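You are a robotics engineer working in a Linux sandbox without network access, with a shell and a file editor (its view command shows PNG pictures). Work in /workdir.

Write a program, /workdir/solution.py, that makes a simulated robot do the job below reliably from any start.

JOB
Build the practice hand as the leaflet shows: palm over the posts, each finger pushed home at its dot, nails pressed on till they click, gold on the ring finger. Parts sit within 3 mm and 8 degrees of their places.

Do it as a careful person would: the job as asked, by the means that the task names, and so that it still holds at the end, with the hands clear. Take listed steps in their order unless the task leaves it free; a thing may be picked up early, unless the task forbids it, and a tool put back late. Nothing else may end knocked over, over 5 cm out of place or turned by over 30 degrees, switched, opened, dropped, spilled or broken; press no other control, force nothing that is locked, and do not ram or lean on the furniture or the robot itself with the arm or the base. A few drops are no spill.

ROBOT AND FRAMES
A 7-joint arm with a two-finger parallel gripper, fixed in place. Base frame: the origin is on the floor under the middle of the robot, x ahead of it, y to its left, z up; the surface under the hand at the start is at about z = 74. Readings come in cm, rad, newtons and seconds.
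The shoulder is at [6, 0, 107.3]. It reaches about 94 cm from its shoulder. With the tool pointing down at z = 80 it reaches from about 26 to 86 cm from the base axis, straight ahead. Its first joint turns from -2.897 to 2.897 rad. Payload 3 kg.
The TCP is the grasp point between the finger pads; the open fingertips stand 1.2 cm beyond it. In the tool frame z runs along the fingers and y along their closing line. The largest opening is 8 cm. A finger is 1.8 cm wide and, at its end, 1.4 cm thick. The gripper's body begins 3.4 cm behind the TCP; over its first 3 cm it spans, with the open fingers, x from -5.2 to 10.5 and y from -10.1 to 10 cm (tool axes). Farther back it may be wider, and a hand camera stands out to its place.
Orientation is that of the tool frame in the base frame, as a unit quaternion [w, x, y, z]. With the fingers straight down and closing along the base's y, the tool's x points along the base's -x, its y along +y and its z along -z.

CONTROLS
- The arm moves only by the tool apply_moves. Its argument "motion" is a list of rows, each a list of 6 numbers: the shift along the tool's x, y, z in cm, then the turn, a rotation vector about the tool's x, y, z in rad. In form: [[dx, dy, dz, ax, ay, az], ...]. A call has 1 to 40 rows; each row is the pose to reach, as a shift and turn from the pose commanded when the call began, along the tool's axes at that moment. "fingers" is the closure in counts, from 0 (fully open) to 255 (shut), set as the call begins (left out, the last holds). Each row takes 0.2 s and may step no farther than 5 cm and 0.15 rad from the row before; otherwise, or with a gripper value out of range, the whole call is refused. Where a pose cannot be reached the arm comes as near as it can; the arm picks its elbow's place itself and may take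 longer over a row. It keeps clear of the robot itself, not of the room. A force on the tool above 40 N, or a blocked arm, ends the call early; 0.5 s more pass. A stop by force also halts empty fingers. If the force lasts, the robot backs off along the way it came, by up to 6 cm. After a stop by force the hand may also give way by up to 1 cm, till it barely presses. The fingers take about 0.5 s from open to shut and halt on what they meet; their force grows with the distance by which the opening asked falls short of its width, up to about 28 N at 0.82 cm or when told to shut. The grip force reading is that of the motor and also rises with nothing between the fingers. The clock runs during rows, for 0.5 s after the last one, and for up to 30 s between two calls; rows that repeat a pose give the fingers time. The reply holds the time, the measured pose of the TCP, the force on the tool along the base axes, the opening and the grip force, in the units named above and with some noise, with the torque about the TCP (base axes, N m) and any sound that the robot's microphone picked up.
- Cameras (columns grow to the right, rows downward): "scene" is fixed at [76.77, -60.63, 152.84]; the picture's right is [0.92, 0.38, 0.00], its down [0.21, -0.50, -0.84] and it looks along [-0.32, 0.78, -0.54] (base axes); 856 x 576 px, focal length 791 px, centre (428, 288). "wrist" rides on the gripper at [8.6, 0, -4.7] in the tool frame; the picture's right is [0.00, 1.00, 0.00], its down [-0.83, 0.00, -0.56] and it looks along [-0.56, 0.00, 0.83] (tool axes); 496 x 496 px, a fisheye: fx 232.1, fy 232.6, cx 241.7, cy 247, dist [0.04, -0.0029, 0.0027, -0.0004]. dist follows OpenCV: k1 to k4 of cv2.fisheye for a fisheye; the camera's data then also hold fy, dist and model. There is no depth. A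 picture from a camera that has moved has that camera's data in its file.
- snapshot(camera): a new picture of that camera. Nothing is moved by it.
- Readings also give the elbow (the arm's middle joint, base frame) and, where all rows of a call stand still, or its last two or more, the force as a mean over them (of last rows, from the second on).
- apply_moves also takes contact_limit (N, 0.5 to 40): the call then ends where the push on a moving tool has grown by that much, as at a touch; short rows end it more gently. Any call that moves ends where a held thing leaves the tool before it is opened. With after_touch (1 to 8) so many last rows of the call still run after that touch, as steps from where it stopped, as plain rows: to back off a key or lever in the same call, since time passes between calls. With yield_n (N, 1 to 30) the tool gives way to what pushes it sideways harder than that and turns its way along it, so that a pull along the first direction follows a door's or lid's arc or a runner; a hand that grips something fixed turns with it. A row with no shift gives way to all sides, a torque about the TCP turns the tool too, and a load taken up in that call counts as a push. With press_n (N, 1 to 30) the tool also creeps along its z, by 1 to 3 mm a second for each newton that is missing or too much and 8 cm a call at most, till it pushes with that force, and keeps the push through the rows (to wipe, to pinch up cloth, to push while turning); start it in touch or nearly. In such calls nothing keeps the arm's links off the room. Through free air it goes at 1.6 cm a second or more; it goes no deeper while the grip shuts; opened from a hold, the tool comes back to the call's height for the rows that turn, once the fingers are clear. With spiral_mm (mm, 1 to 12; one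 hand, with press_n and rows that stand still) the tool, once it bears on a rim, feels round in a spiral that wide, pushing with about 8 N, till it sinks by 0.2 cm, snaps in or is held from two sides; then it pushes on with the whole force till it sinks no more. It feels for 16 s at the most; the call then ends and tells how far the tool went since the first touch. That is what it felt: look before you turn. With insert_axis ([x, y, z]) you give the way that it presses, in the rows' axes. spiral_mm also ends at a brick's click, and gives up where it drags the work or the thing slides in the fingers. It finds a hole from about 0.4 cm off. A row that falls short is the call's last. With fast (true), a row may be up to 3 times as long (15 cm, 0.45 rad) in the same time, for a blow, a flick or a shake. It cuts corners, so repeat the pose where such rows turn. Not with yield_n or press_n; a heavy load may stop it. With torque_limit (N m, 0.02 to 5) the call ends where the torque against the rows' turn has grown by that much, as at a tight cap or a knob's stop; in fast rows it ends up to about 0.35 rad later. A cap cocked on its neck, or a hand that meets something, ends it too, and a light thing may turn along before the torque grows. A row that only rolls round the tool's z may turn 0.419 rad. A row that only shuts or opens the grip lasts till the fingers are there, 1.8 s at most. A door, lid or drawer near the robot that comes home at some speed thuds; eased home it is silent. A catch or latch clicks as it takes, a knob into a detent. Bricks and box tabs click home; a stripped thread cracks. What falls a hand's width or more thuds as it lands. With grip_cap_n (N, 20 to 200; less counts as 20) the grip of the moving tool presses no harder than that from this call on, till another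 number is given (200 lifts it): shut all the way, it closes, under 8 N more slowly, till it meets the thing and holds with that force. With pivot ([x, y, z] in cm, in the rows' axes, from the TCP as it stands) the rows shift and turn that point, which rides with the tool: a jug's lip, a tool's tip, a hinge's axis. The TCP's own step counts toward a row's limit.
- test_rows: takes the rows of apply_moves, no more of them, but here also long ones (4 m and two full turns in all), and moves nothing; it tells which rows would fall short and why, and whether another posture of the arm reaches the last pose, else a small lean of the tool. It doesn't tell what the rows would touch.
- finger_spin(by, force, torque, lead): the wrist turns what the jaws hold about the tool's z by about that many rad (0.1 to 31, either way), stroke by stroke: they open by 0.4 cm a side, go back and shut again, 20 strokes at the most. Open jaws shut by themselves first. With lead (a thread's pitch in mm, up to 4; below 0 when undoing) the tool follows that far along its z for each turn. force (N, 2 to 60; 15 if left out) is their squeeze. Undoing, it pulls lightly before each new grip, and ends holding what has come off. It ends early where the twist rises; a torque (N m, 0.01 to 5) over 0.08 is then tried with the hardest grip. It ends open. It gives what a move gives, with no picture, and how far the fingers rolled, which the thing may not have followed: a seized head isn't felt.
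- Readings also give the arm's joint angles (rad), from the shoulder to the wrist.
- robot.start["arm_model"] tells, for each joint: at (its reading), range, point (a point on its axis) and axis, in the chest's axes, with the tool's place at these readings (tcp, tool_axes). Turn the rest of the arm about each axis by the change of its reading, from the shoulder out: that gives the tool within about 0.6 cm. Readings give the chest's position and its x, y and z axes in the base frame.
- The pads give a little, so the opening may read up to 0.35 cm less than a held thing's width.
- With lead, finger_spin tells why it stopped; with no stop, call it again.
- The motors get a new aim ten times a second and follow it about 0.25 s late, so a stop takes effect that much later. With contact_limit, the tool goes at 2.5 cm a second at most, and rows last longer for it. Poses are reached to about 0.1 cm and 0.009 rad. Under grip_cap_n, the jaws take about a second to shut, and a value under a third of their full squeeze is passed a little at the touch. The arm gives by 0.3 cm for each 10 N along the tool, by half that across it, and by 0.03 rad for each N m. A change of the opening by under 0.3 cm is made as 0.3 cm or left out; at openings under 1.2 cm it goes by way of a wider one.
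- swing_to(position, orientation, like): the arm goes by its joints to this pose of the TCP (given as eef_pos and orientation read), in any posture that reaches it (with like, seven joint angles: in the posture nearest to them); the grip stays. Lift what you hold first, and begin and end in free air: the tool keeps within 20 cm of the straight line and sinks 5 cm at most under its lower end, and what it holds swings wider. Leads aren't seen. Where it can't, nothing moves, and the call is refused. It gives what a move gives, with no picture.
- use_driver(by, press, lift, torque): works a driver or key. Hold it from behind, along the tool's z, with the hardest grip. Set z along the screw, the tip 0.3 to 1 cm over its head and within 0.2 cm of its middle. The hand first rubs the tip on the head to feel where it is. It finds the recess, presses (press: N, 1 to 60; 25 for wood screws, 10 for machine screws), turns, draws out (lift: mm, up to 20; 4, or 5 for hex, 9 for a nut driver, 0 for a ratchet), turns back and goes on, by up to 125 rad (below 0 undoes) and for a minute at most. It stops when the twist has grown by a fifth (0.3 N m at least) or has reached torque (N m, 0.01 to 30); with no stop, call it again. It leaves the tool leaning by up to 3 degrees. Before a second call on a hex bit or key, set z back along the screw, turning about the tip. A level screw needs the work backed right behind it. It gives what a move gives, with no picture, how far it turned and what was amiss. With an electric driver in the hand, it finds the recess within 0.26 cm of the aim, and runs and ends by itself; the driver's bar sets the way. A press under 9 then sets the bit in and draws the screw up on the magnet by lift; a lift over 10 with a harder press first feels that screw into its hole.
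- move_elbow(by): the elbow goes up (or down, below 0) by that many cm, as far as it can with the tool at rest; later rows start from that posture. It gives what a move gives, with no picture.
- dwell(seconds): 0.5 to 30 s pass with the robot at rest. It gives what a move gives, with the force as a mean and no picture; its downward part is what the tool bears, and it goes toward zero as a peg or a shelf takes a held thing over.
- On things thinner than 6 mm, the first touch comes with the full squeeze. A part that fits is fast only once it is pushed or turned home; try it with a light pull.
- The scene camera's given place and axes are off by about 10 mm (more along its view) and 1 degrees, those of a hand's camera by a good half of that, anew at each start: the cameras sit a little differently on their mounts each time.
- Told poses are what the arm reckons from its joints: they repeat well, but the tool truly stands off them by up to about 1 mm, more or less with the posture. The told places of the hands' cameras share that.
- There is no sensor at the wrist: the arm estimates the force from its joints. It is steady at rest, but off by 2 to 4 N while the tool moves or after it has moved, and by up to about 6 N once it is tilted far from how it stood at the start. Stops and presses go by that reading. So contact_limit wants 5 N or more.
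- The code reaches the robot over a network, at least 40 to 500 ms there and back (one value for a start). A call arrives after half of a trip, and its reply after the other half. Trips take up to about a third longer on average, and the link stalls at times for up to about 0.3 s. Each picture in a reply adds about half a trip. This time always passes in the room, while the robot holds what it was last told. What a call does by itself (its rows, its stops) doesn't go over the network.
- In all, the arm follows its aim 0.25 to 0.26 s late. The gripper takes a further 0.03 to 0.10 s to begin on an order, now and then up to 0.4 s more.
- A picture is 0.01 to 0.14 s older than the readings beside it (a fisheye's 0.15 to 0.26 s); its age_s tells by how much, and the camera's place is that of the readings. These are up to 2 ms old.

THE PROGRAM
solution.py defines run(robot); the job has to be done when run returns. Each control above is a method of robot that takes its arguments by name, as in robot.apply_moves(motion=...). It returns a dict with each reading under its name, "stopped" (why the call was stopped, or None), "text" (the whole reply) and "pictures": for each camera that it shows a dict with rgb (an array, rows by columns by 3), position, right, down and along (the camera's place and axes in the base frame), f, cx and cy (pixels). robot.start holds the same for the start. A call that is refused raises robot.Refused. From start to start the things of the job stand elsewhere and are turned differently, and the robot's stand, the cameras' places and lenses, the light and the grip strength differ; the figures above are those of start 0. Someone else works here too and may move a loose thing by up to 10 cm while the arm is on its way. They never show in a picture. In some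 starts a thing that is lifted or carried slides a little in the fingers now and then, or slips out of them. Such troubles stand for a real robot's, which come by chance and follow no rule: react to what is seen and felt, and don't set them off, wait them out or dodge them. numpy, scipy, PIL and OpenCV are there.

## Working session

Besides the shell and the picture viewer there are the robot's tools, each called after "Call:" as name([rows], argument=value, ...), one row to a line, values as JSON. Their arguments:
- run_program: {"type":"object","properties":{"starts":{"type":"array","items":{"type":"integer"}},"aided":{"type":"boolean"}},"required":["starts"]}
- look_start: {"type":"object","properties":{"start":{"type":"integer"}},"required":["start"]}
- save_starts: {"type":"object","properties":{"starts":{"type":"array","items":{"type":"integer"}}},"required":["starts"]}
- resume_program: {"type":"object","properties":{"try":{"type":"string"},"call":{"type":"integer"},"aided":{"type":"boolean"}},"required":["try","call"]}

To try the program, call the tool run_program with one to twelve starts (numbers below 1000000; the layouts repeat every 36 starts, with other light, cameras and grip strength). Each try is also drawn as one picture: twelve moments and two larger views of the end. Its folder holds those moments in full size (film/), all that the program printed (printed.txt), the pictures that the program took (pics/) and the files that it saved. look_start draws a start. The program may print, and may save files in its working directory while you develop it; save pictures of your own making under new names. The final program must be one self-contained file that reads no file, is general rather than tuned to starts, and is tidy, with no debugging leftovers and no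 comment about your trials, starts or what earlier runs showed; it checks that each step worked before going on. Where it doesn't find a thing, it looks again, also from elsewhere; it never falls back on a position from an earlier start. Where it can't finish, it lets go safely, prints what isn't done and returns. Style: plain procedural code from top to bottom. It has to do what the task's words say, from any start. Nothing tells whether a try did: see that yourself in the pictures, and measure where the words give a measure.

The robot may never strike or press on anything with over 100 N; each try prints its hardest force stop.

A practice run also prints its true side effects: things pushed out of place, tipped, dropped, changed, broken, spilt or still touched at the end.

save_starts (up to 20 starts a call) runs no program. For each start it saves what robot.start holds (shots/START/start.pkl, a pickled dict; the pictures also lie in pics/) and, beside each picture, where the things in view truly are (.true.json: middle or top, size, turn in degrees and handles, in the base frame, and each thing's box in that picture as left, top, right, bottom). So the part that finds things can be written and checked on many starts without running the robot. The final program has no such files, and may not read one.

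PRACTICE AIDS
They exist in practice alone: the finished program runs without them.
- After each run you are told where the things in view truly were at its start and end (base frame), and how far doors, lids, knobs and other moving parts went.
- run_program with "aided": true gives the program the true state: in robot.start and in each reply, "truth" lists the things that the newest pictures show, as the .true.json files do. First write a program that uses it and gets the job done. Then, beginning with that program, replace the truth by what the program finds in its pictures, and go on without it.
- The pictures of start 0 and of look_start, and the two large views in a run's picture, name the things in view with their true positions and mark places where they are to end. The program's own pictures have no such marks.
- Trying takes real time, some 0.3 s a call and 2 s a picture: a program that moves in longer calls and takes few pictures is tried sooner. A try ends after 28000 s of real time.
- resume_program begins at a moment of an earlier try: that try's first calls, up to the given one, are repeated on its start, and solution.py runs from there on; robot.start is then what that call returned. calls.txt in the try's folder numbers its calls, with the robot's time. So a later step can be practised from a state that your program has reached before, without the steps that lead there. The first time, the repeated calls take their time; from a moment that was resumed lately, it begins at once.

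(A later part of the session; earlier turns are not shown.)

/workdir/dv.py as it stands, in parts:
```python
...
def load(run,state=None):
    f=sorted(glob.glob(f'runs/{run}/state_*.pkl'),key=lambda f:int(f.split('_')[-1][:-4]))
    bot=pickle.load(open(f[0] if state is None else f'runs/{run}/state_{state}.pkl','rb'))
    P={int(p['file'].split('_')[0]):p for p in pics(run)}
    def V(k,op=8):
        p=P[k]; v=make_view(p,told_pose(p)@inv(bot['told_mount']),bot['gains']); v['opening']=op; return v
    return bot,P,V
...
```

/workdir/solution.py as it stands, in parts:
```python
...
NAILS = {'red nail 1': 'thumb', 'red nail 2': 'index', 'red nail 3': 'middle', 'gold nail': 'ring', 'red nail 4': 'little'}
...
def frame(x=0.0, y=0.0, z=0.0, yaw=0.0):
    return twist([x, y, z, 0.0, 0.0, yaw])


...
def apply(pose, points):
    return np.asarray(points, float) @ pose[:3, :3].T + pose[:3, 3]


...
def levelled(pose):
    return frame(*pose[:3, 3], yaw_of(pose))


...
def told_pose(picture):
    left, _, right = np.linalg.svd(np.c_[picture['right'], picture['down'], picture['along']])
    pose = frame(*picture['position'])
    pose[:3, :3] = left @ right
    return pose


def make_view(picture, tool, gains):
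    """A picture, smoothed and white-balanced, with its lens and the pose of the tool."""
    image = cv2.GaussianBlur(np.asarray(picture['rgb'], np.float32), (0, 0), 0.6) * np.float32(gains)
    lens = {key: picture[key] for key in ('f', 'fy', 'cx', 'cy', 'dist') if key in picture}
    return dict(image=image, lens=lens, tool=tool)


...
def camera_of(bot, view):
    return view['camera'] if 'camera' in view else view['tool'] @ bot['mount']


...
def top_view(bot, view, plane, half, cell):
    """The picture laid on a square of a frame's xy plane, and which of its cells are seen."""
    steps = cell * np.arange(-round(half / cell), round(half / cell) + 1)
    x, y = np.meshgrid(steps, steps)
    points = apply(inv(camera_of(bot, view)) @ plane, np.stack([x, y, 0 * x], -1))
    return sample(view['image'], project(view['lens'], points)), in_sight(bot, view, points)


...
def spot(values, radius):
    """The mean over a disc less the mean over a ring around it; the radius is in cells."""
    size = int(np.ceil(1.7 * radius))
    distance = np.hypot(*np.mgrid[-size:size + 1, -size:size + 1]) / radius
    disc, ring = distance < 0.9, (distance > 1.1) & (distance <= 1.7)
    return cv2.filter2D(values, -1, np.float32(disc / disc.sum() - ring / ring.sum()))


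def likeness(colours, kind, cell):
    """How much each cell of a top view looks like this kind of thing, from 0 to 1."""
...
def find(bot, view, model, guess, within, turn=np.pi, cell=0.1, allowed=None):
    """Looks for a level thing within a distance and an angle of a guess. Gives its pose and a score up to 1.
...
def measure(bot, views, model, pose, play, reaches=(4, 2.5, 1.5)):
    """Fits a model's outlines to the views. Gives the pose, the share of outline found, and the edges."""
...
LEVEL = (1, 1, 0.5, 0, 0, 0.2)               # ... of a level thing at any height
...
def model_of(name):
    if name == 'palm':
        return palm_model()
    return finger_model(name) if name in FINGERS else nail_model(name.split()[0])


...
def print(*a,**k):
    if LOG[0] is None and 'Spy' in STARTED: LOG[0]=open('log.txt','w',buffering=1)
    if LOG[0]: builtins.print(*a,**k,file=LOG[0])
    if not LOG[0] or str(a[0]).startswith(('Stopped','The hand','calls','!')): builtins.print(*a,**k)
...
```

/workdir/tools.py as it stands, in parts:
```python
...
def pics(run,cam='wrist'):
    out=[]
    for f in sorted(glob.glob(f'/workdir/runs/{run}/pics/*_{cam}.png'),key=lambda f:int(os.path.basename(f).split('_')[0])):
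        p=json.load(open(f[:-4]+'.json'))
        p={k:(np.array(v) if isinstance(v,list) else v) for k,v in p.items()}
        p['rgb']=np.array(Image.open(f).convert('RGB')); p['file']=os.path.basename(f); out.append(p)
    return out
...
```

```bash
cd /workdir && cat src/p5_handling.py src/p6_recovery.py
```

```text
# ---------------------------------------------------------------- taking hold and putting down

def grips_for(name):
    """The ways to hold a part so that it can be put in its place."""
    for backwards, degrees in lattice((0, 1), range(-39, 16, 3)):
        heading, pitch = np.pi * backwards, np.radians(degrees)
        lean = np.sin(pitch) * (-1 if backwards else 1)
        cost = abs(degrees) / 10 + 2 * backwards
        if name == 'palm':
            if degrees > -30:
                yield Grip(tool_at((-1.2, 0, 2.3), heading, pitch), FULL_OPENING, cost + 3 * backwards)
        elif name in FINGERS:
            length, middle = FINGERS[name]['length'], -0.3 - FINGERS[name]['length'] / 2
            places = [(middle, 0), (2.0 - length, 0), (-1.8, 0), (1.0 - length, -2.6), (-1.0, 2.6)]
            for (x, slide), roll in lattice(places, (0.0, -0.2, 0.2)):
                yield Grip(tips_at((x, 0, 0.35 + 0.8 * abs(lean) + 0.5 * abs(roll)), heading, pitch, roll), FINGERS[name]['width'] + 1.1,
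                           cost + 0.5 * abs(x - middle) + 15 * abs(roll) + 2 * abs(slide), slide=slide)
        else:
            for turn in np.radians(np.arange(-30, 31, 5)):
                yield Grip(tips_at((-0.2 + lean, 0, -0.17 + 0.6 * abs(lean)), heading, pitch), 2.8, cost + 7 * abs(turn), turn)


def over_stand_edge(bot, part, pose, opening):
    """Raises a grip on a part that lies beside the stand, as far as needed for the jaws to stay above the stand."""
    corners = apply(pose, [(x * JAW[0] / 2, y * (opening / 2 + JAW[1]), FINGERTIP) for x, y in lattice((-1, 1), (-1, 1))])
    if part[2, 3] > TABLE + STAND_SIZE[2] - 0.3 or not on_stand(bot, corners, 0.3).any():
        return pose
    return raised(pose, max(0.0, TABLE + STAND_SIZE[2] + 0.05 - corners[:, 2].min()))


def hindrance(bot, name, pose, opening):
    """A cost for bringing the open jaws down at a pose: for what is known to be there, and for having failed there."""
    points = bot['holders'] + [apply(part, (x, 0, 0)) for other, part in bot['parts'].items() if other not in (name, 'palm')
                               for x in (np.linspace(0.7 - FINGERS[other]['length'], -0.7, 8) if other in FINGERS else (0, -1))]
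    x, y, _ = np.abs(apply(inv(levelled(pose @ frame(z=FINGERTIP))), points)).T
    overlap = 0.7 + np.minimum(JAW[0] / 2 - x, JAW[1] / 2 - np.abs(y - opening / 2 - JAW[1] / 2))
    return 10 * max(0.0, overlap.max()) + sum(12 * np.exp(-norm((pose - tried)[:2] @ (0, 0, FINGERTIP, 1)))
                                              * np.cos(yaw_of(pose) - yaw_of(tried)) ** 4 for tried in bot['blocked'])


def plan(bot, name, targets, grips=None):
    """The handiest grip that serves both where the part is and at one of the targets, and that target; the first is preferred."""
    part, best = bot['parts'][name], (np.inf, None, None)
    for grip in sorted(grips or grips_for(name), key=lambda grip: grip.cost):
        start = part @ frame(grip.slide, yaw=grip.turn) @ grip.pose
        if grip.cost > best[0] or not usable(bot, start):
            continue
        lift = over_stand_edge(bot, part, start, grip.opening)[2, 3] - start[2, 3]
        cost = grip.cost + hindrance(bot, name, start, grip.opening) + lift * (5 if name in FINGERS else 50)
        cost += 0 if lift == 0 else 20 * abs(start[2, 0]) + 20 * abs(start[2, 1])
        for rank, target in enumerate(targets):
            spare = min(spare_reach(bot, start), spare_reach(bot, target @ grip.pose))
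            total = cost + 10 * rank + 2 * max(0.0, 2.5 - spare)
            if total < best[0] and usable(bot, target @ grip.pose):
                best = total, grip, target
    if best[1] is None:
        raise Trouble('the %s cannot be reached' % name)
    print('   plan', name, 'cost %.1f own %.1f turn %.0f slide %.1f' % (best[0], best[1].cost, np.degrees(best[1].turn), best[1].slide), pp(best[1].pose), [t is best[2] for t in targets])  #D
    return best[1:]


def confirm(bot, name):
    """A last look at a part from above its grip. Refines its pose, or reports that it has moved."""
    model, known, view = model_of(name), bot['parts'][name], look(bot)
    pose, share, _ = measure(bot, [view], model, known, LYING, (7, 4, 2.5, 1.5))
    shift = norm(apply(pose, model['centre']) - apply(known, model['centre']))
    print('   confirm', name, round(share, 2), pp(inv(known) @ pose))  #D
    if share < 0.45 or shift > 0.5:
        raise Trouble('the %s is not where it was' % name)
    bot['parts'][name] = measure(bot, bot['views'][name] + [view], model, known, LEVEL, (2.5, 1.5))[0]
    return bot['parts'][name]


def pick(bot, name, grip):
    """Shuts the jaws on a part that has just been located. Gives its pose in the tool's frame."""
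    width, hover, slack = (CUFF[1], 5.0, 0.25) if name == 'palm' else (1.5, 2.4, 0.4) if name in FINGERS else (1.25, 2.0, 0.25)
    part = bot['parts'][name]
    travel(bot, raised(part @ frame(yaw=grip.turn) @ grip.pose, hover), fingers=counts(max(grip.opening, 3.0)))
    part = (part if bot['upset'].get(name) else confirm(bot, name)) @ frame(yaw=grip.turn)
    entry, end = (over_stand_edge(bot, part, part @ frame(slide) @ grip.pose, grip.opening) for slide in (grip.slide, 0))
    go(bot, at_height(entry, bot['aim'][2, 3] - 0.3), step=1.0, fingers=counts(grip.opening))
    if nudge(bot, entry, 8, 0.4) > slack or (grip.slide and nudge(bot, end, 8, 0.3) > slack):
        bot['blocked'].append(entry)
        raise Trouble('the jaws met something on the way down to the %s' % name)
    reached = set_jaws(bot, 0)
    print('   gripped', name, reached, pp(inv(part @ grip.pose) @ bot['tool'] @ TOOL_DOWN))  #D
    if not 0.65 * width < reached < grip.opening - 0.4:
        bot['blocked'].append(entry)
        raise Trouble('the jaws did not get the %s' % name)
    landing = (inv(part) @ bot['tool'])[:3, 3] - grip.pose[:3, 3]
    bot['holding'], bot['blocked'] = name, []
    return inv(frame(landing[0], 0, landing[2]) @ grip.pose)


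def carry(bot, name, held, pose):
    """Brings the part in the jaws to a pose, no higher than the hand calls for, and makes sure that it came along."""
    width, end = bot['reply']['width'], pose @ inv(held)
    posts = apply(bot['stand'], POSTS_ON_STAND + (0,))
    past_posts = name == 'palm' or min(norm(passed[:2, 3] - posts[:2]) for passed in path(bot, bot['aim'], end, 1.0)) < 8.5
    underside = posts[2] + 0.6 + (POST_HEIGHT if past_posts else PALM_HEIGHT)
    height = underside + (PIN_LENGTH if name in NAILS else 0) + end[2, 3] - pose[2, 3]
    try:
        travel(bot, end, step=2.5, height=height)
    finally:
        bot['parts'][name] = at_height(bot['tool'] @ held, resting_at(bot, name, bot['tool'][:3, 3])[2, 3])
    if bot['reply']['width'] < 0.6 * width:
        raise Trouble('the %s slipped out of the jaws' % name)


def palm_in_hand(bot, view, held):
    """Measures how the palm sits in the jaws now."""
    pose = measure(bot, [view], held_palm_model(), view['tool'] @ held, SLIDING, (20, 16, 12, 8, 5))[0]
    pose, share, _ = measure(bot, [view], held_palm_model(), pose, LOOSE)
    print('   in hand palm', round(share, 2), pp(inv(view['tool'] @ held) @ pose))  #D
    return inv(view['tool']) @ pose if share > 0.5 else held


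def let_go(bot, clearance=0.8):
    """Opens the jaws just enough and lifts them clear."""
    bot['holding'] = None
    set_jaws(bot, bot['reply']['width'] + clearance)
    go(bot, raised(bot['tool'], 3.0), step=1.0)


def set_down(bot, name, held, pose):
    """Lowers the part from above a pose until it rests, and lets go. Gives False if something is in the way."""
    if nudge(bot, raised(pose, 0.45) @ inv(held), 6, 0.25) > 0.25:
        go(bot, raised(bot['tool'], 1.0), step=0.5)
        return False
    if nudge(bot, raised(pose, -0.3) @ inv(held), 5, 0.08) < 0.05 and not bot['reply']['stopped']:
        nudge(bot, at_height(pose, TABLE - 0.2) @ inv(held), 5, 0.1)
    rest = levelled(bot['tool'] @ held)
    bot['parts'][name] = at_height(rest, pose[2, 3]) if abs(rest[2, 3] - pose[2, 3]) < 0.5 else rest
    print('   set down', name, pp(inv(pose) @ bot['tool'] @ held))  #D
    let_go(bot)
    return True


def put(bot, name, held, *places):
    """Sets the part in the jaws down at the first of these places that is free. Tells whether that was the very first."""
    for place in places:
        carry(bot, name, held, raised(place, POST_HEIGHT + 1.0 if name == 'palm' else 2.2))
        if set_down(bot, name, held, place):
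            return place is places[0]
    raise Trouble('there is no free place for the %s' % name)


def get_clear(bot):
    """After any trouble: puts down what the jaws still hold, where they are, and lifts them."""
    bot['aim'] = bot['tool']
    if bot['holding'] and bot['reply']['width'] > 0.6:
        nudge(bot, at_height(bot['tool'], TABLE + FINGERTIP), 5, 0.15)
    bot['holding'] = None
    if bot['reply']['grasp_force'] > 5:
        set_jaws(bot, bot['reply']['width'] + 0.8)
    move(bot, raised(bot['tool'], max(1.0, TRAVEL_HEIGHT + 1 - bot['tool'][2, 3])), step=1.5)


def insist(bot, step, *arguments, tries=6):
    """Repeats a step until it tells that its work is done."""
    reason = 'it did not stay in place'
    for _ in range(tries):
        try:
            if step(bot, *arguments) is not False:
                return
        except Trouble as trouble:
            reason = str(trouble)
            get_clear(bot)
            if isinstance(trouble, Lost):
                break
            print('Trying again:', reason)
    raise Trouble(reason)


# ---------------------------------------------------------------- setting fallen parts right

def roll_over(bot, name):
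    """Turns a finger that lies on its side or back by a quarter, by easing it over the edge of the stand."""
    middle = -FINGERS[name]['length'] / 2
    edge = bot['stand'] @ frame(-7.5, -STAND_SIZE[1] / 2)
    grip, place = plan(bot, name, [edge @ frame(-middle, 1.1)])
    put(bot, name, pick(bot, name, grip), place)
    travel(bot, edge @ tips_at((0, 1.1, 2.5), 0), fingers=counts(4.6))
    if nudge(bot, edge @ tips_at((0, 1.1, 0.4), 0), 8, 0.4) > 0.4:
        raise Trouble('the jaws met something beside the %s' % name)
    go(bot, edge @ tips_at((0, 0, 0.4), 0), step=0.5)
    go(bot, edge @ tips_at((0, -2.2, 0.4), 0), step=0.12, settle=2)
    go(bot, raised(bot['aim'], 3.0), step=1.5)
    bot['parts'][name] = at_height(edge @ frame(-middle, -1.1), TABLE)


def find_bench(bot):
    """The room that the palm leaves on its board, with x pointing away from the nails' holders."""
    row, palm = np.mean(bot['holders'], axis=0), apply(bot['parts']['palm'], (-4.75, -1.2, 0))
    across = np.linalg.svd((bot['holders'] - row)[:, :2])[2][1]
    across = across * np.sign(across @ (palm - row)[:2])
    bench = frame(row[0], row[1], TABLE + BOARD, np.arctan2(across[1], across[0]))
    return min((bench @ frame(5.5, y) for y in (-3.5, 3.5)), key=lambda place: norm(place[:2, 3]))


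def places_on_bench(bot):
    """Where a nail can be laid down with its point the way that turning it over calls for."""
    return [bot['bench'] @ frame(0, 0, 0.45, np.pi + turn) for turn in (0, 0.3, -0.3)]


def to_bench(bot, name):
    """Brings a nail that lies badly to the bench, in whichever grip finds room."""
    level, grips = levelled(bot['parts'][name]), []
    for heading, shift in lattice(np.radians(np.arange(0, 360, 45)), (0, -0.6, 0.6)):
        slant = abs(np.sin(heading))
        for pitch in (0, -0.25, -0.5):
            tips = frame(-0.5, yaw=heading) @ tips_at((shift, 0, -0.3 + 0.8 * abs(np.sin(pitch))), 0, pitch)
            grips.append(Grip(tips, 2.5 + 1.2 * slant, slant + abs(np.sin(2 * heading)) + 3 * abs(shift) - 10 * pitch))
    bot['parts'][name], bot['upset'][name] = level, True
    grip, place = plan(bot, name, places_on_bench(bot), grips)
    put(bot, name, pick(bot, name, grip), place)


def pinch(bot):
    """Shuts the jaws on a nail so lightly that it can swivel between the pads."""
    for opening in np.arange(1.42, 1.15, -0.035):
        set_jaws(bot, opening + 0.5)
        set_jaws(bot, opening)
        print('   pinch', round(opening, 2), bot['reply']['width'], bot['reply']['grasp_force'])  #D
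        if bot['reply']['grasp_force'] > 1.8:
            return
    raise Trouble('the jaws did not get the nail')


def turn_over(bot, name):
    """Rights a nail that lies on its back: pinches it, tips its point down, and drags the point along the board."""
    nail = at_height(bot['parts'][name], TABLE + BOARD)

    def jaws(ahead, height, pitch):
        return nail @ tips_at((-0.7 - ahead, 0, height + JAW[0] / 2 * abs(np.sin(pitch))), np.pi, pitch)

    travel(bot, jaws(0, 2.0, 0.28), fingers=counts(2.8))
    nudge(bot, jaws(0, 0.4, 0.28), 6, 0.4)
    nudge(bot, jaws(0, -0.9, 0.28), 5, 0.08)
    nail = raised(nail, bot['tool'][2, 3] - jaws(0, 0, 0.28)[2, 3])
    print('   board at', nail[2, 3].round(2), bot['reply']['force'])  #D
    go(bot, jaws(0, 0.08, 0.28), step=0.1)
    pinch(bot)
    go(bot, jaws(0, 2.0, 0.28), jaws(-1.5, 2.0, -0.82), jaws(-1.5, 1.0, -0.82), step=0.8)
    go(bot, jaws(-1.3, 0.5, -0.82), jaws(0.2, 0.3, -0.82), jaws(2.0, 0.1, -0.82), step=0.1)
    let_go(bot, 1.0)
    bot['parts'][name] = nail @ frame(-2.2, 0, PIN_LENGTH, np.pi)


def set_nail_right(bot, name):
    along, across, _, turn = offset(bot['parts'][name], places_on_bench(bot)[0])
    if bot['upset'][name] and np.hypot(along, across) < 2.0 and abs(turn) < 0.5:
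        turn_over(bot, name)
    else:
        to_bench(bot, name)
```

```bash
cd /workdir && cat src/p7_steps.py src/dev.py
```

```text
# ---------------------------------------------------------------- the steps; each gives True once it sees its work done

def locate_posts(bot):
    """Where the palm belongs, from three views of the posts."""
    model = posts_model()
    for _ in range(2):
        guess = bot['stand'] @ frame(*POSTS_ON_STAND)
        views = []
        for x, y in ((-1, -5), (-1, 5), (-2, 0)):
            travel(bot, guess @ tool_at((x, y, 7), 0), fingers=0)
            views.append(look(bot))
        pose, score = find(bot, views[0], model, guess, 2.5, 0.12)
        pose, share, _ = measure(bot, views, model, pose, LYING, (8, 5, 3, 2))
        print('posts', round(score, 2), round(share, 2), pp(pose), versus('stand', pose @ inv(frame(*POSTS_ON_STAND))))  #D
        if score > 0.25 and share > 0.5:
            bot['stand'] = pose @ inv(frame(*POSTS_ON_STAND))
            return pose
        find_stand(bot)
    raise Trouble('the posts are not to be found')


def mount_palm(bot):
    palm = locate(bot, 'palm')
    stand, score = find(bot, bot['views']['palm'][0], stand_model(), bot['stand'], 2, 0.15, 0.25)
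    along, across, above, turn = offset(palm, stand @ frame(*POSTS_ON_STAND))
    print('   stand by palm', round(score, 2), pp(inv(bot['stand']) @ stand))  #D
    if score > 0.35 and np.hypot(along, across) < 2.2 and abs(above) < 0.25 and abs(turn) < 0.15 and tilt_of(palm) < 0.04:
        return True
    posts = locate_posts(bot)
    grip, target = plan(bot, 'palm', [posts, posts @ frame(-9.0)])
    held = pick(bot, 'palm', grip)
    if target is not posts:
        put(bot, 'palm', held, target, palm)
        return False
    carry(bot, 'palm', held, raised(posts, POST_HEIGHT + 1.0))
    for x, y in ((0, 0), (0, 0), (0.25, 0), (-0.25, 0), (0, 0.25), (0, -0.25)):
        held = palm_in_hand(bot, look(bot), held)
        place = posts @ frame(x, y)
        go(bot, raised(place, POST_HEIGHT + 0.4) @ inv(held), step=0.5)
        if nudge(bot, raised(place, 1.0) @ inv(held), 8, 0.15) < 0.4 and set_down(bot, 'palm', held, place):
            return False
        go(bot, raised(place, POST_HEIGHT + 1.0) @ inv(held), step=0.5)
    put(bot, 'palm', held, palm)
    raise Trouble('the palm does not go over the posts')


def follow_hand(bot):
    """Finds the palm anew, and takes the stand and all that is on it to have moved along."""
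    riders = {name: inv(bot['parts']['palm']) @ pose for name, pose in bot['parts'].items() if on_stand(bot, pose[:3, 3])}
    palm = levelled(locate(bot, 'palm'))
    bot['parts'].update({name: palm @ pose for name, pose in riders.items()})
    bot['stand'] = at_height(palm, TABLE + STAND_SIZE[2]) @ inv(frame(*POSTS_ON_STAND))


def see_palm(bot, views):
    """Measures the palm on its posts again. Tells whether it is still about where it was."""
    pose, score = find(bot, views[0], palm_model(), bot['parts']['palm'], 1.5, 0.1)
    pose, share, _ = measure(bot, views, palm_model(), pose, LEVEL)
    print('   hand', round(score, 2), round(share, 2), pp(pose), versus('palm', pose))  #D
    if score < 0.2 or share < 0.5:
        return False
    bot['parts']['palm'] = pose
    return True


def survey_hand(bot, name, guess):
    """Measures the palm, and a finger that should be near a pose in the palm's frame. Tells whether it is there."""
    for _ in range(2):
        palm = bot['parts']['palm']
        middle = apply(palm @ guess, (-0.35 * FINGERS[name]['length'], 0, 1.5))
        views = [look_at(bot, middle, 12, 0.15, roll, yaw_of(palm @ seat_of(name))) for roll in (-0.25, 0.25)]
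        if see_palm(bot, views):
            break
        follow_hand(bot)
    pose, score = find(bot, views[0], finger_model(name), bot['parts']['palm'] @ guess, 2.0, 0.3)
    pose, share, _ = measure(bot, views, finger_model(name), pose, LEVEL)
    print('   finger', name, round(score, 2), round(share, 2), pp(inv(bot['parts']['palm'] @ seat_of(name)) @ pose))  #D
    if score < 0.3 or share < 0.5:
        return False
    bot['parts'][name], bot['views'][name], bot['upset'][name] = pose, views, False
    return True


def is_home(bot, name):
    along, across, above, turn = offset(bot['parts'][name], bot['parts']['palm'] @ seat_of(name))
    return abs(along) < 0.13 and abs(across) < 0.2 and abs(above) < 0.25 and abs(turn) < 0.075


def before_peg(bot, name):
    """Whether a finger lies lined up in front of its peg, or part of the way on it."""
    along, across, above, turn = offset(bot['parts'][name], bot['parts']['palm'] @ seat_of(name))
    return -4.5 < along < 0.4 and abs(across) < 0.8 and abs(above) < 0.3 and abs(turn) < 0.2


def push_home(bot, name):
    """Takes a finger near its tip, where the jaws clear its neighbours, and slides it onto its peg."""
    seat = bot['parts']['palm'] @ seat_of(name)
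    along = offset(bot['parts'][name], seat)[0]
    held = pick(bot, name, Grip(tips_at((0.9 - FINGERS[name]['length'], 0, 0.25), 0), FINGERS[name]['width'] + 0.6))
    seat = at_height(seat, (bot['tool'] @ held)[2, 3])
    if along < -PEG_LENGTH - 0.1:
        go(bot, seat @ frame(-PEG_LENGTH - 0.4, 0, 0.03) @ inv(held), step=0.4)
    short = nudge(bot, seat @ frame(0.15, 0, 0.03) @ inv(held), 6, 0.1)
    print('   pushed', name, round(short, 2), pp(inv(seat) @ bot['tool'] @ held), bot['reply']['force'])  #D
    if short > 0.6:
        go(bot, seat @ frame(-PEG_LENGTH - 1.0, 0, 0.03) @ inv(held), step=0.3)
    bot['parts'][name] = levelled(bot['tool'] @ held)
    bot['aim'] = bot['tool']
    let_go(bot, 0.5)


def mount_finger(bot, name):
    if name in bot['parts'] and before_peg(bot, name):
        if survey_hand(bot, name, inv(bot['parts']['palm']) @ bot['parts'][name]):
            if is_home(bot, name):
                return True
            if before_peg(bot, name):
                push_home(bot, name)
                return False
    origin = locate(bot, name)
    if bot['upset'][name]:
        follow_hand(bot)
        roll_over(bot, name)
        return False
    targets = [bot['parts']['palm'] @ seat_of(name) @ frame(-PEG_LENGTH - 1.5),
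               bot['stand'] @ frame(-2.5, -8.5), bot['stand'] @ frame(-2.5, -9.5, 0, -0.4)]
    grip, target = plan(bot, name, targets)
    if not put(bot, name, pick(bot, name, grip), target, origin):
        follow_hand(bot)
    return False


def bed_on_hand(bot, name):
    """Where a nail belongs when its finger is home and straight."""
    finger = NAILS[name]
    return at_height(bot['parts']['palm'] @ seat_of(finger), bot['parts'][finger][2, 3]) @ bed_of(finger)


def nail_on(bot, name):
    """Measures a nail on its fingertip. Tells whether it is there."""
    model = model_of(name)
    for _ in range(2):
        bed = bed_on_hand(bot, name)
        views = [look_at(bot, apply(bed, (0.4, 0, 0.2)), 11, 0.15, roll, yaw_of(bed)) for roll in (-0.3, 0.3)]
        if see_palm(bot, views):
            break
        follow_hand(bot)
    pose, score = find(bot, views[0], model, bed, 0.8, 0.6)
    pose, share, _ = measure(bot, views, model, pose, LEVEL)
    print('   nail on', name, round(score, 2), round(share, 2), pp(inv(bed_on_hand(bot, name)) @ pose))  #D
    if score < 0.3 or share < 0.5 or pin_shows(bot, views, name, pose):
        return False
    bot['parts'][name], bot['views'][name], bot['upset'][name] = pose, views, False
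    return True


def straighten(bot, name):
    """Takes a nail on its fingertip and brings it, and the finger with it, into line."""
    held = pick(bot, name, Grip(tips_at((-0.2, 0, -0.1), 0), 2.2))
    bed = at_height(bed_on_hand(bot, name), (bot['tool'] @ held)[2, 3])
    nudge(bot, bed @ inv(held), 8, 0.1)
    let_go(bot, 0.6)


def press(bot, name):
    """Presses a nail that sits in its hole with the shut jaws until it clicks."""
    over = at_height(levelled(bot['parts'][name]), bed_on_hand(bot, name)[2, 3])
    over = over @ tips_at((-0.1, 0, NAIL_SECTIONS[4][2]), 0)
    travel(bot, raised(over, 1.5), fingers=255)
    go(bot, raised(over, 0.55), step=0.4)
    clicks = bot['clicks']
    feel(bot, raised(over, -1.6), 33)
    if bot['clicks'] > clicks:
        bot['clicked'].add(name)
    go(bot, raised(bot['aim'], 1.0), step=0.3)
    go(bot, raised(over, 2.5), step=0.5)


def hover_over_hole(bot, name, held):
    """Carries a nail over the hole of its finger, and gives its place there as seen from close by."""
    finger = NAILS[name]
    hole = dict(centre=(0, 0, 0), patches=[dict(kind='hole', points=circle(0, 0, 0, 0.19), whole=True)])
    for _ in range(2):
        bed = at_height(frame(*(bot['parts'][finger] @ bed_of(finger))[:3, 3], yaw_of(bed_on_hand(bot, name))),
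                        bed_on_hand(bot, name)[2, 3])
        heading = yaw_of(bed @ inv(held))
        carry(bot, name, held, frame(1.5 * np.cos(heading), 1.5 * np.sin(heading), 2.8) @ bed)
        seen, share, _ = measure(bot, [look(bot)], hole, bed, (1, 1, 0, 0, 0, 0))
        print('   hole', round(share, 2), pp(inv(bed) @ seen))  #D
        if share > 0.5 and norm(seen[:2, 3] - bed[:2, 3]) < 0.35:
            return frame(*0.5 * (seen[:3, 3] - bed[:3, 3])) @ bed
        survey_hand(bot, finger, seat_of(finger))
    return bed


def seat_pin(bot, name, held, bed):
    """Lowers a nail till its pin is in the hole, trying around the aim if it meets the rim. Tells whether it got in."""
    ring = [(radius * np.cos(angle), radius * np.sin(angle)) for radius, count in ((0.17, 6), (0.34, 10))
            for angle in 2 * np.pi * np.arange(count) / count]
    go(bot, raised(bed, 2.0) @ inv(held), step=0.8)
    rims = []
    for x, y in [(0, 0)] + ring + [(0, 0)]:
        place = bed @ frame(x, y)
        go(bot, raised(place, PIN_LENGTH + 0.3) @ inv(held), step=0.3)
        feel(bot, place @ inv(held), 4)
        height = offset(bot['tool'] @ held, bed)[2]
        print('   pin', round(x, 2), round(y, 2), pp(inv(bed) @ bot['tool'] @ held))  #D
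        if height < max([PIN_LENGTH - 0.08] + [rim - 0.25 for rim in rims[-1:]]):
            return True
        rims.append(height)
        go(bot, raised(place, PIN_LENGTH + 0.3) @ inv(held), step=0.3)
    return False


def mount_nail(bot, name):
    finger, attempts = NAILS[name], bot['attempts']
    if name in bot['parts'] and norm(offset(bot['parts'][name], bed_on_hand(bot, name))[:2]) < 1.0 and nail_on(bot, name):
        along, across, above, turn = offset(bot['parts'][name], bed_on_hand(bot, name))
        crooked = along < -0.17 or abs(across) > 0.15 or abs(turn) > (0.09 if name in bot['clicked'] else 0.06)
        if crooked and attempts['straighten', name] < 4:
            attempts['straighten', name] += 1
            straighten(bot, name)
        elif name in bot['clicked'] or (attempts['press', name] >= 2 and above < NAIL_PROUD):
            return True
        else:
            attempts['press', name] += 1
            press(bot, name)
        return False
    if not mount_finger(bot, finger):
        return False
    fallen = tilt_of(locate(bot, name)) > 0.1
    if bot['upset'][name] or (fallen and bot['blocked']):
        set_nail_right(bot, name)
        return False
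    held = pick(bot, name, plan(bot, name, [bed_on_hand(bot, name)])[0])
    go(bot, raised(bot['aim'], PIN_LENGTH + 0.3), step=0.3)
    bed = hover_over_hole(bot, name, held)
    clicks = bot['clicks']
    if not seat_pin(bot, name, held, bed):
        put(bot, name, held, at_height(frame(*bot['bench'][:3, 3], yaw_of(bed)), TABLE + BOARD + PIN_LENGTH))
        raise Trouble('the pin of the %s does not find its hole' % name)
    if bot['clicks'] > clicks:
        bot['clicked'].add(name)
    bot['parts'][name] = at_height(bed_on_hand(bot, name), (bot['tool'] @ held)[2, 3])
    across = offset(bot['parts'][name], bed)[1]
    go(bot, frame(*across * bed[:3, 1]) @ bot['tool'], step=0.1)
    let_go(bot, 0.6)
    return False


def take_stock(bot):
    """Finds the small parts roughly. The farthest red nail goes to the little finger, whose grip suits a long reach."""
    search(bot, list(NAILS))
    if not all(name in bot['parts'] for name in NAILS):
        raise Trouble('some nails are not to be found')
    reds = [name for name in NAILS if name.startswith('red')]
    bot['parts'].update(zip(reds, sorted((bot['parts'][name] for name in reds), key=lambda pose: norm(pose[:2, 3] - bot['shoulder'][:2]))))
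    bot['holders'] = [apply(bot['parts'][name], (-0.6, 0, 0)) + 0.6 * bot['stand'][:3, 0] for name in NAILS]
    bot['bench'] = find_bench(bot)
    search(bot, list(FINGERS), apply(bot['stand'], (0, 32, 0)))


def run(robot):
    robot = Spy(robot)  #D
    bot = connect(robot)
    steps = [('the palm', mount_palm, ())]
    steps += [('the %s finger' % name, mount_finger, (name,)) for name in FINGERS]
    steps += [('the nail of the %s finger' % finger, mount_nail, (name,)) for name, finger in NAILS.items()]
    steps += [('the last check of the %s finger' % finger, mount_nail, (name,)) for name, finger in NAILS.items()]
    try:
        insist(bot, find_stand, tries=2)
        insist(bot, calibrate, tries=3)
        insist(bot, take_stock, tries=2)
        while steps:
            print('=====', steps[0][0], robot.n, bot['reply']['time'])  #D
            keep(bot, robot.n)  #D
            insist(bot, steps[0][1], *steps[0][2], tries=24)
            steps.pop(0)
    except Trouble as trouble:
        print('Stopped because %s. Not done: %s.' % (trouble, ', '.join(step[0] for step in steps)))
    else:
        print('The hand is built.')
    move(bot, at_height(bot['aim'], TABLE + 20), fingers=0)
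    summary(robot, bot)  #D
# ---- dev helpers
import pickle, time
np.set_printoptions(precision=3,suppress=True,linewidth=200)
TR={}
def upd(r):
    for t in r.get('truth') or []:
        TR[t['name'].replace('practice ','').replace(' finger','') if 'nail' not in t['name'] else 'nail%.0f_%.0f'%tuple(t['centre'][:2])]=t
def tpose(name):
    t=TR[name]; F=frame(*t['centre'][:2],t['foot_top_z'][0],np.radians(t['yaw']+90))
    if name=='palm': return F@frame(4.75,1.2)
    if name=='stand': return F@frame(z=1.3)
    if name in FINGERS: return F@frame(FINGERS[name]['length']/2)
    return F@frame(.6,0,.5)
def versus(name,pose):
    if name in NAILS:
        ks=[k for k in TR if k.startswith('nail')]
        if not ks: return ''
        name=min(ks,key=lambda k:norm(np.array(TR[k]['centre'])-pose[:3,3]))
    return 'err '+pp(inv(tpose(name))@pose) if name in TR else ''
def pp(T):
    lean=np.degrees(untwist(inv(levelled(T))@T@(TOOL_DOWN if T[2,2]<0 else np.eye(4)))[3:5])
    return '(%.2f %.2f %.2f | %.1f%s)'%(*T[:3,3],np.degrees(yaw_of(T)),' lean %.1f %.1f'%tuple(lean) if norm(lean)>.05 else '')
class Spy:
    def __init__(s,robot): STARTED.add('Spy'); s.r=robot; s.start=robot.start; s.Refused=robot.Refused; s.n=0; s.pics=0; s.events=[]; s.t0=time.time(); upd(robot.start)
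    def __getattr__(s,k):
        f=getattr(s.r,k)
        def g(**kw):
            r=f(**kw); s.n+=1; upd(r); s.pics+=k=='snapshot'; s.t=r.get('time')
            if k=='apply_moves' and (r['stopped'] or 'heard' in r):
                print('      #%d'%s.n,{a:b for a,b in kw.items() if a!='motion'},r['eef_pos'],'F',r['force'],'w',r['width'],str(r['stopped']).replace('stopped in ','').replace('the force on the tool ','')[:40],r.get('heard',''))
            return r
        return g
def keep(bot,n):
    pickle.dump({k:v for k,v in bot.items() if k not in('robot','views')},open('state_%d.pkl'%n,'wb'))
def summary(robot,bot=None):
    if bot and 'stand' in bot and TR:
        TR.clear(); look_at(bot,bot['stand'][:3,3],24)
        if 'palm' in TR and 'stand' in TR:
            st,pm=tpose('stand'),tpose('palm'); nom=st@frame(*POSTS_ON_STAND)
            print('TRUE palm',pp(inv(nom)@pm))
            for f in FINGERS:
                b=nom@seat_of(f)@bed_of(f); ks=[k for k in TR if k.startswith('nail')]
                if f in TR and ks:
                    k=min(ks,key=lambda k:norm(np.array(TR[k]['centre'])-b[:3,3]))
                    print('TRUE',f,pp(inv(nom@seat_of(f)@frame(-FINGERS[f]['length']/2))@tpose(f)@frame(-FINGERS[f]['length']/2)),'nail',pp(inv(b)@tpose(k)))
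    print('calls',robot.n,'pics',robot.pics,'sim',robot.t,'real',round(time.time()-robot.t0))
def resumed(robot,state):
    robot=Spy(robot); bot=pickle.load(open(state,'rb')); bot['robot']=robot; bot['views']={}
    take_readings(bot,robot.start); bot['aim']=bot['tool']
    for k,v in dict(upset={},blocked=[],attempts=Counter(),holding=None,clicked=set()).items(): bot.setdefault(k,v)
    if 'bench' not in bot:
        import glob; f=sorted(glob.glob(state.rsplit('_',1)[0]+'_*.pkl'),key=lambda f:int(f.split('_')[-1][:-4]))[0]; b0=pickle.load(open(f,'rb'))
        bot['holders']=b0['holders']=[apply(b0['parts'][name], (-0.6, 0, 0)) + 0.6 * b0['stand'][:3, 0] for name in NAILS]; bot['bench']=find_bench(b0)
    return robot,bot
import builtins
LOG=[None]
def print(*a,**k):
    if LOG[0] is None and 'Spy' in STARTED: LOG[0]=open('log.txt','w',buffering=1)
    if LOG[0]: builtins.print(*a,**k,file=LOG[0])
    if not LOG[0] or str(a[0]).startswith(('Stopped','The hand','calls','!')): builtins.print(*a,**k)
STARTED=set()
```

```bash
cd /workdir && cat t20.py && cat dv.py | head -60 && cat show.py && ls runs
```

```text
from dv import *
import solution as S
# pin detector and rolled-finger detector on stored pictures
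def botfor(run,state=None):
    bot,P,V=load(run,state); bot.update(upset={},blocked=[]); return bot
def views_of(run,bot):
    return {int(p['file'][:3]):dict(make_view(p,told_pose(p)@inv(bot['told_mount']),bot['gains']),opening=8) for p in pics(run)}
b=botfor('015_start56'); V=views_of('019_start56',b); print(sorted(V))
for ks,cs in (((12,15),[[55.9,19.2,74.4]]),((27,29),[[55.9,19.2,74.4]]),((41,44),[[55.3,23.7,75]]),((56,59),[[56.6,30.8,75]]),((71,74),[[60.6,31.3,74.9]])):
    for c in cs:
        name='gold nail' if ks[0]==56 else 'red nail 1'
        bb=dict(b,parts={}); vs=[V[k] for k in ks]
        pose=fit_part(bb,vs,name,frame(*c)@frame(.6))
        if pose is not None: print(ks,c,pp(pose@frame(-.6)),pin_shows(bb,vs,name,pose))
from tools import *
from solution import *
def load(run,state=None):
    f=sorted(glob.glob(f'runs/{run}/state_*.pkl'),key=lambda f:int(f.split('_')[-1][:-4]))
    bot=pickle.load(open(f[0] if state is None else f'runs/{run}/state_{state}.pkl','rb'))
    P={int(p['file'].split('_')[0]):p for p in pics(run)}
    def V(k,op=8):
        p=P[k]; v=make_view(p,told_pose(p)@inv(bot['told_mount']),bot['gains']); v['opening']=op; return v
    return bot,P,V
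def draw(bot,v,edges,pose,k=2,box=None):
    im=up(np.uint8(np.clip(v['image'],0,255)),k); cam=inv(camera_of(bot,v))@pose
    for e in edges:
        if e['view'] is not v: continue
        for q in project(v['lens'],apply(cam,e['points'])): cv2.circle(im,tuple(np.int32((q+.5)*k)),1,(0,255,0),-1)
        for q in e['edges']: cv2.circle(im,tuple(np.int32((q+.5)*k)),1,(0,0,255),-1)
    if box: c=np.int32(project(v['lens'],apply(cam,[-.6,0,.2]))*k); c=np.maximum(c,box*k); im=im[c[1]-box*k:c[1]+box*k,c[0]-box*k:c[0]+box*k]
    return im
def bycall(run):
    calls=[int(l.split()[0]) for l in open(f'runs/{run}/calls.txt') if 'snapshot' in l and l[0].isdigit()]
    files=sorted(int(os.path.basename(f).split('_')[0]) for f in glob.glob(f'runs/{run}/pics/*.png'))
    files=[f for f in files if f>0]
    return dict(zip(calls,files))
import sys
from tools import *
run=sys.argv[1]; a=int(sys.argv[2]); b=int(sys.argv[3]); crop=int(sys.argv[4]) if len(sys.argv)>4 else 0
P=pics(run)[a:b]; cols=int(sys.argv[5]) if len(sys.argv)>5 else 4
cy=int(sys.argv[6]) if len(sys.argv)>6 else 170
ims=[p['rgb'][max(cy-crop,0):max(cy-crop,0)+2*crop,242-crop:242+crop] if crop else p['rgb'] for p in P]
sheet([label(up(i.copy(),1200/cols/i.shape[1]),p['file'][:3]) for i,p in zip(ims,P)],cols,'tmp/a.png')
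003_start5
004_start24
005_start24
005_start27
005_start6
006_start24
007_start24
008_start24
009_start24
010_start24
011_start24
012_start24
013_start24
013_start27
013_start29
014_start29
015_start36
015_start37
015_start47
015_start56
015_start61
015_start65
016_start47
017_start0
018_start0
019_start24
019_start56
020_start37
021_start37
022_start37
023_start0
024_start0
025_start0
026_start0
```

```bash
cd /workdir && ls runs/015_start37 | head -30; ls runs/015_start37/pics | tail -5; sed -n 1,40p runs/015_start37/calls.txt | cut -c1-200; grep -n "nail on\|=====" runs/015_start37/printed.txt runs/015_start37/log.txt 2>/dev/null | head -60
```

```text
calls.txt
film
film.png
log.txt
pics
printed.txt
solution.py
state_120.pkl
state_151.pkl
state_183.pkl
state_215.pkl
state_273.pkl
state_30.pkl
state_330.pkl
state_386.pkl
state_441.pkl
state_497.pkl
state_501.pkl
state_505.pkl
state_509.pkl
state_513.pkl
state_58.pkl
state_89.pkl
568_wrist.png
570_wrist.json
570_wrist.png
573_wrist.json
573_wrist.png
1 3.4 s apply_moves
2 3.6 s snapshot
3 6.2 s apply_moves
4 6.4 s snapshot
5 10.2 s apply_moves
6 10.3 s snapshot
7 13.3 s apply_moves
8 13.5 s snapshot
9 16.4 s apply_moves
10 16.5 s snapshot
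11 18.3 s apply_moves
12 18.5 s snapshot
13 21.6 s apply_moves
14 21.7 s snapshot
15 24.0 s apply_moves
16 24.1 s snapshot
17 26.0 s apply_moves
18 26.2 s snapshot
19 29.5 s apply_moves
20 29.6 s snapshot
21 32.9 s apply_moves
22 33.0 s snapshot
23 36.3 s apply_moves
24 36.5 s snapshot
25 39.8 s apply_moves
26 40.0 s snapshot
27 45.7 s apply_moves
28 45.9 s snapshot
29 51.0 s apply_moves
30 51.2 s snapshot
31 56.8 s apply_moves
32 57.0 s snapshot
33 60.5 s apply_moves
34 60.7 s snapshot
35 64.2 s apply_moves
36 64.4 s snapshot
37 66.3 s apply_moves
38 66.5 s snapshot
39 68.2 s apply_moves
40 68.4 s snapshot
runs/015_start37/log.txt:27:===== the palm 30 51.0
runs/015_start37/log.txt:46:===== the ring finger 58 100.6
runs/015_start37/log.txt:63:===== the middle finger 89 154.2
runs/015_start37/log.txt:81:===== the little finger 120 208.8
runs/015_start37/log.txt:98:===== the index finger 151 261.1
runs/015_start37/log.txt:116:===== the thumb finger 183 315.7
runs/015_start37/log.txt:134:===== the nail of the thumb finger 215 371.7
runs/015_start37/log.txt:155:   nail on red nail 1 0.86 0.98 (0.02 -0.03 0.18 | -0.3)
runs/015_start37/log.txt:176:   nail on red nail 1 0.88 0.94 (-0.03 0.01 0.05 | -0.5)
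runs/015_start37/log.txt:177:===== the nail of the index finger 273 457.1
runs/015_start37/log.txt:198:   nail on red nail 2 0.86 0.94 (0.06 0.02 0.15 | 0.2)
runs/015_start37/log.txt:218:   nail on red nail 2 0.86 0.96 (-0.00 0.02 0.03 | 0.0)
runs/015_start37/log.txt:219:===== the nail of the middle finger 330 542.0
runs/015_start37/log.txt:240:   nail on red nail 3 0.84 0.98 (0.05 0.01 0.28 | 0.4)
runs/015_start37/log.txt:259:   nail on red nail 3 0.87 0.98 (-0.01 0.01 0.15 | 0.3)
runs/015_start37/log.txt:260:===== the nail of the ring finger 386 624.5
runs/015_start37/log.txt:281:   nail on gold nail 0.66 0.93 (-0.09 0.04 0.16 | -0.2)
runs/015_start37/log.txt:299:   nail on gold nail 0.65 0.91 (-0.04 -0.01 0.04 | -0.0)
runs/015_start37/log.txt:300:===== the nail of the little finger 441 706.6
runs/015_start37/log.txt:321:   nail on red nail 4 0.84 0.99 (0.02 0.06 0.15 | -1.2)
runs/015_start37/log.txt:338:   nail on red nail 4 0.81 0.97 (-0.03 0.02 0.03 | -0.8)
runs/015_start37/log.txt:339:===== the last check of the thumb finger 497 801.3
runs/015_start37/log.txt:341:   nail on red nail 1 0.86 0.99 (-0.03 -0.01 -0.00 | -1.0)
runs/015_start37/log.txt:342:===== the last check of the index finger 501 809.9
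runs/015_start37/log.txt:344:   nail on red nail 2 0.88 0.96 (-0.01 -0.08 0.05 | 0.9)
runs/015_start37/log.txt:345:===== the last check of the middle finger 505 816.8
runs/015_start37/log.txt:347:   nail on red nail 3 0.87 0.99 (-0.03 -0.10 0.16 | 1.7)
runs/015_start37/log.txt:348:===== the last check of the ring finger 509 823.2
runs/015_start37/log.txt:350:   nail on gold nail 0.7 0.97 (-0.06 -0.14 0.08 | 0.9)
runs/015_start37/log.txt:351:===== the last check of the little finger 513 829.6
runs/015_start37/log.txt:353:   nail on red nail 4 0.79 0.97 (-0.01 0.03 0.02 | -0.6)
```

```bash
cd /workdir && cat > t21.py <<'EOF'
from dv import *
import solution as S, builtins, sys
S.print=lambda *a,**k:None
def gap(bot,views,name,pose):
    gaps = [-spot(np.float32(likeness(top_view(bot, view, levelled(pose) @ frame(z=0.5), 0.8, 0.05)[0], name.split()[0], 0.05)), 4) for view in views]
    return [round(float(g[11:-11,11:-11].max()),2) for g in gaps+[np.minimum(*gaps)]]
for run in ['015_start37','015_start47','015_start65','015_start56','013_start27','013_start29']:
    fs=sorted(glob.glob(f'runs/{run}/state_*.pkl'),key=lambda f:int(f.split('_')[-1][:-4]))
    if not fs: continue
    b0=pickle.load(open(fs[0],'rb')); b1=pickle.load(open(fs[-1],'rb'))
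    P=pics(run); V=[dict(make_view(p,told_pose(p)@inv(b0['told_mount']),b0['gains']),opening=8) for p in P if 'wrist' in p['file']]
    print(run,len(V))
    for tag,b in (('holder',b0),('hand',b1)):
        for name in NAILS:
            if name not in b['parts']: continue
            g=b['parts'][name]; out=[]
            for i in range(len(V)-1):
                cams=[camera_of(b,v) for v in V[i:i+2]]
                d=[apply(inv(c),apply(g,(-.6,0,.2))) for c in cams]
                if all(9<norm(x)<16 and x[2]>.85*norm(x) for x in d) and 4<norm(cams[0][:3,3]-cams[1][:3,3])<9 and abs(cams[0][2,3]-cams[1][2,3])<.5:
                    bb=dict(b,parts={},upset={})
                    pose,sc=find(bb,V[i],model_of(name),g,1,.6)
                    if sc<.3: continue
                    pose,share,_=measure(bb,V[i:i+2],model_of(name),pose,LEVEL)
                    if share>.5: out.append(gap(bb,V[i:i+2],name,pose))
            if out: print('  ',tag,name,len(out),'max',np.max(out,0))
EOF
time python3 t21.py
```

```text
015_start37 126
   holder red nail 2 1 max [-0. -0. -0.]
   holder red nail 3 2 max [-0. -0. -0.]
   holder gold nail 2 max [-0. -0. -0.]
   holder red nail 4 1 max [-0. -0. -0.]
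   hand red nail 1 9 max [ 0.65  0.65 -0.  ]
   hand red nail 2 8 max [-0. -0. -0.]
   hand red nail 3 9 max [-0. -0. -0.]
   hand gold nail 5 max [-0. -0. -0.]
   hand red nail 4 5 max [-0.    0.36 -0.  ]
015_start47 155
   holder red nail 1 1 max [-0.    0.12 -0.  ]
   holder red nail 2 2 max [-0.    0.11 -0.  ]
   holder red nail 3 1 max [-0. -0. -0.]
   holder gold nail 2 max [-0. -0. -0.]
   holder red nail 4 2 max [-0. -0. -0.]
   hand red nail 1 5 max [ 0.68  0.7  -0.  ]
   hand red nail 2 9 max [-0. -0. -0.]
   hand red nail 3 10 max [-0. -0. -0.]
   hand gold nail 10 max [-0. -0. -0.]
   hand red nail 4 5 max [ 0.08  0.09 -0.  ]
015_start65 151
   holder red nail 2 1 max [-0. -0. -0.]
   holder red nail 3 2 max [-0. -0. -0.]
   holder gold nail 2 max [-0. -0. -0.]
   holder red nail 4 1 max [-0. -0. -0.]
   hand red nail 1 3 max [-0. -0. -0.]
   hand red nail 2 8 max [ 0.02  0.01 -0.  ]
   hand red nail 3 4 max [-0. -0. -0.]
   hand gold nail 6 max [-0. -0. -0.]
   hand red nail 4 7 max [-0. -0. -0.]
015_start56 64
013_start27 132
   holder red nail 1 1 max [-0. -0. -0.]
   holder red nail 2 2 max [-0. -0. -0.]
   holder red nail 3 2 max [-0. -0. -0.]
   holder gold nail 2 max [-0. -0. -0.]
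   holder red nail 4 2 max [-0. -0. -0.]
   hand red nail 1 3 max [ 0.55  0.53 -0.  ]
   hand red nail 2 6 max [-0. -0. -0.]
   hand red nail 3 6 max [-0. -0. -0.]
   hand gold nail 3 max [-0. -0. -0.]
   hand red nail 4 2 max [-0. -0. -0.]
013_start29 130
   holder red nail 1 1 max [-0.    0.05 -0.  ]
   holder red nail 2 1 max [-0. -0. -0.]
   holder red nail 3 2 max [-0. -0. -0.]
   holder gold nail 2 max [-0. -0. -0.]
   holder red nail 4 2 max [-0. -0. -0.]
   hand red nail 1 4 max [ 0.51  0.56 -0.  ]
   hand red nail 2 6 max [-0. -0. -0.]
   hand red nail 3 16 max [-0. -0. -0.]
   hand gold nail 2 max [-0. -0. -0.]
   hand red nail 4 2 max [-0. -0. -0.]
real	0m31.609s
user	0m20.790s
sys	0m2.344s
```

```bash
cd /workdir && ls runs/013_start24 runs/026_start0 | head -40; grep -n "index\|=====" runs/013_start24/log.txt 2>/dev/null | tail -30 | cut -c1-160; cat src/exp14.py; cat runs/026_start0/log.txt | cut -c1-200 | tail -20
```

```text
runs/013_start24:
calls.txt
film
film.png
pics
printed.txt
solution.py
state_103.pkl
state_132.pkl
state_161.pkl
state_30.pkl
state_73.pkl

runs/026_start0:
calls.txt
film
film.png
log.txt
pics
printed.txt
solution.py
def run(robot):
    robot=Spy(robot); bot=connect(robot); bot['stand']=st=tpose('stand')
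    def see(name,note):
        look_at(bot,TR[name]['centre'],13,.2); t=TR[name]
        F=frame(*t['centre'][:2],t['centre'][2]-.8,np.radians(t['yaw']+90))
        if 60<t['tilt']<120 : F=F@frame(yaw=np.pi/2)
        if abs(wrap(yaw_of(F)-yaw_of(st)))>1.6: F=F@frame(yaw=np.pi)
        print('!',note,name,pp(inv(st)@F),'tilt',t['tilt']); return F
    def tip(F,x,side):
        low=F[2,3]<74.3 and abs((inv(st)@F)[1,3])<15.6
        z=1.38 if low else .45
        g=tool_at((0,0,z+FINGERTIP),0)
        travel(bot,raised(F@g,3),fingers=counts(2.8)); left=nudge(bot,F@g,6,.3); w=set_jaws(bot,0)
        go(bot,raised(bot['aim'],3),step=1.5)
        at=st@frame(x,side*11.7)
        travel(bot,raised(at@g,1),step=2,height=0); nudge(bot,raised(at@g,.03),6,.2)
        print('!   low',low,'left %.2f'%left,'w',w,bot['reply']['width'])
        set_jaws(bot,4.6)
        go(bot,at@tool_at((0,0,.4+FINGERTIP),0),step=.4)
        go(bot,at@tool_at((0,side*1.3,.4+FINGERTIP),0),step=.5)
        go(bot,at@tool_at((0,side*2.65,.4+FINGERTIP),0),step=.12,settle=2)
        go(bot,raised(bot['tool'],3),step=1.5)
    F=see('middle','start')
    for k in range(6):
        tip(F,-8,1); F=see('middle','after')
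    F=see('thumb','start')
    for k in range(4):
        tip(F,5,1); F=see('thumb','after')
!   low True left -0.05 w 0.0 0.0
! after middle (-8.22 14.16 -1.30 | 53.0) tilt 89
!   low True left 0.00 w 0.0 0.0
! after middle (-8.15 14.74 -1.30 | 58.0) tilt 89
!   low True left 0.02 w 0.0 0.0
! after middle (-8.24 15.45 -1.30 | 74.0) tilt 89
!   low True left -0.02 w 0.0 0.0
! after middle (-9.45 16.01 -1.30 | 77.0) tilt 89
!   low False left -0.03 w 1.44 1.44
! after middle (-8.10 14.32 -1.40 | -2.0) tilt 176
! start thumb (-1.35 34.17 -0.70 | 0.0) tilt 0
!   low False left -0.01 w 1.76 1.76
! after thumb (4.55 13.45 -1.20 | 0.0) tilt 90
      #101 {'contact_limit': 6} [32.42, 56.26, 77.99] F [1.0, 0.3, 1.0] w 1.37 row 6: changed by as much as was asked;  
!   low True left 0.01 w 1.37 1.37
! after thumb (4.31 13.64 -1.40 | 13.0) tilt 173
!   low True left 0.04 w 1.62 1.62
! after thumb (4.47 12.87 -1.20 | 8.0) tilt 90
!   low True left 0.03 w 1.33 1.33
! after thumb (4.52 14.23 -1.30 | 22.0) tilt 0
```

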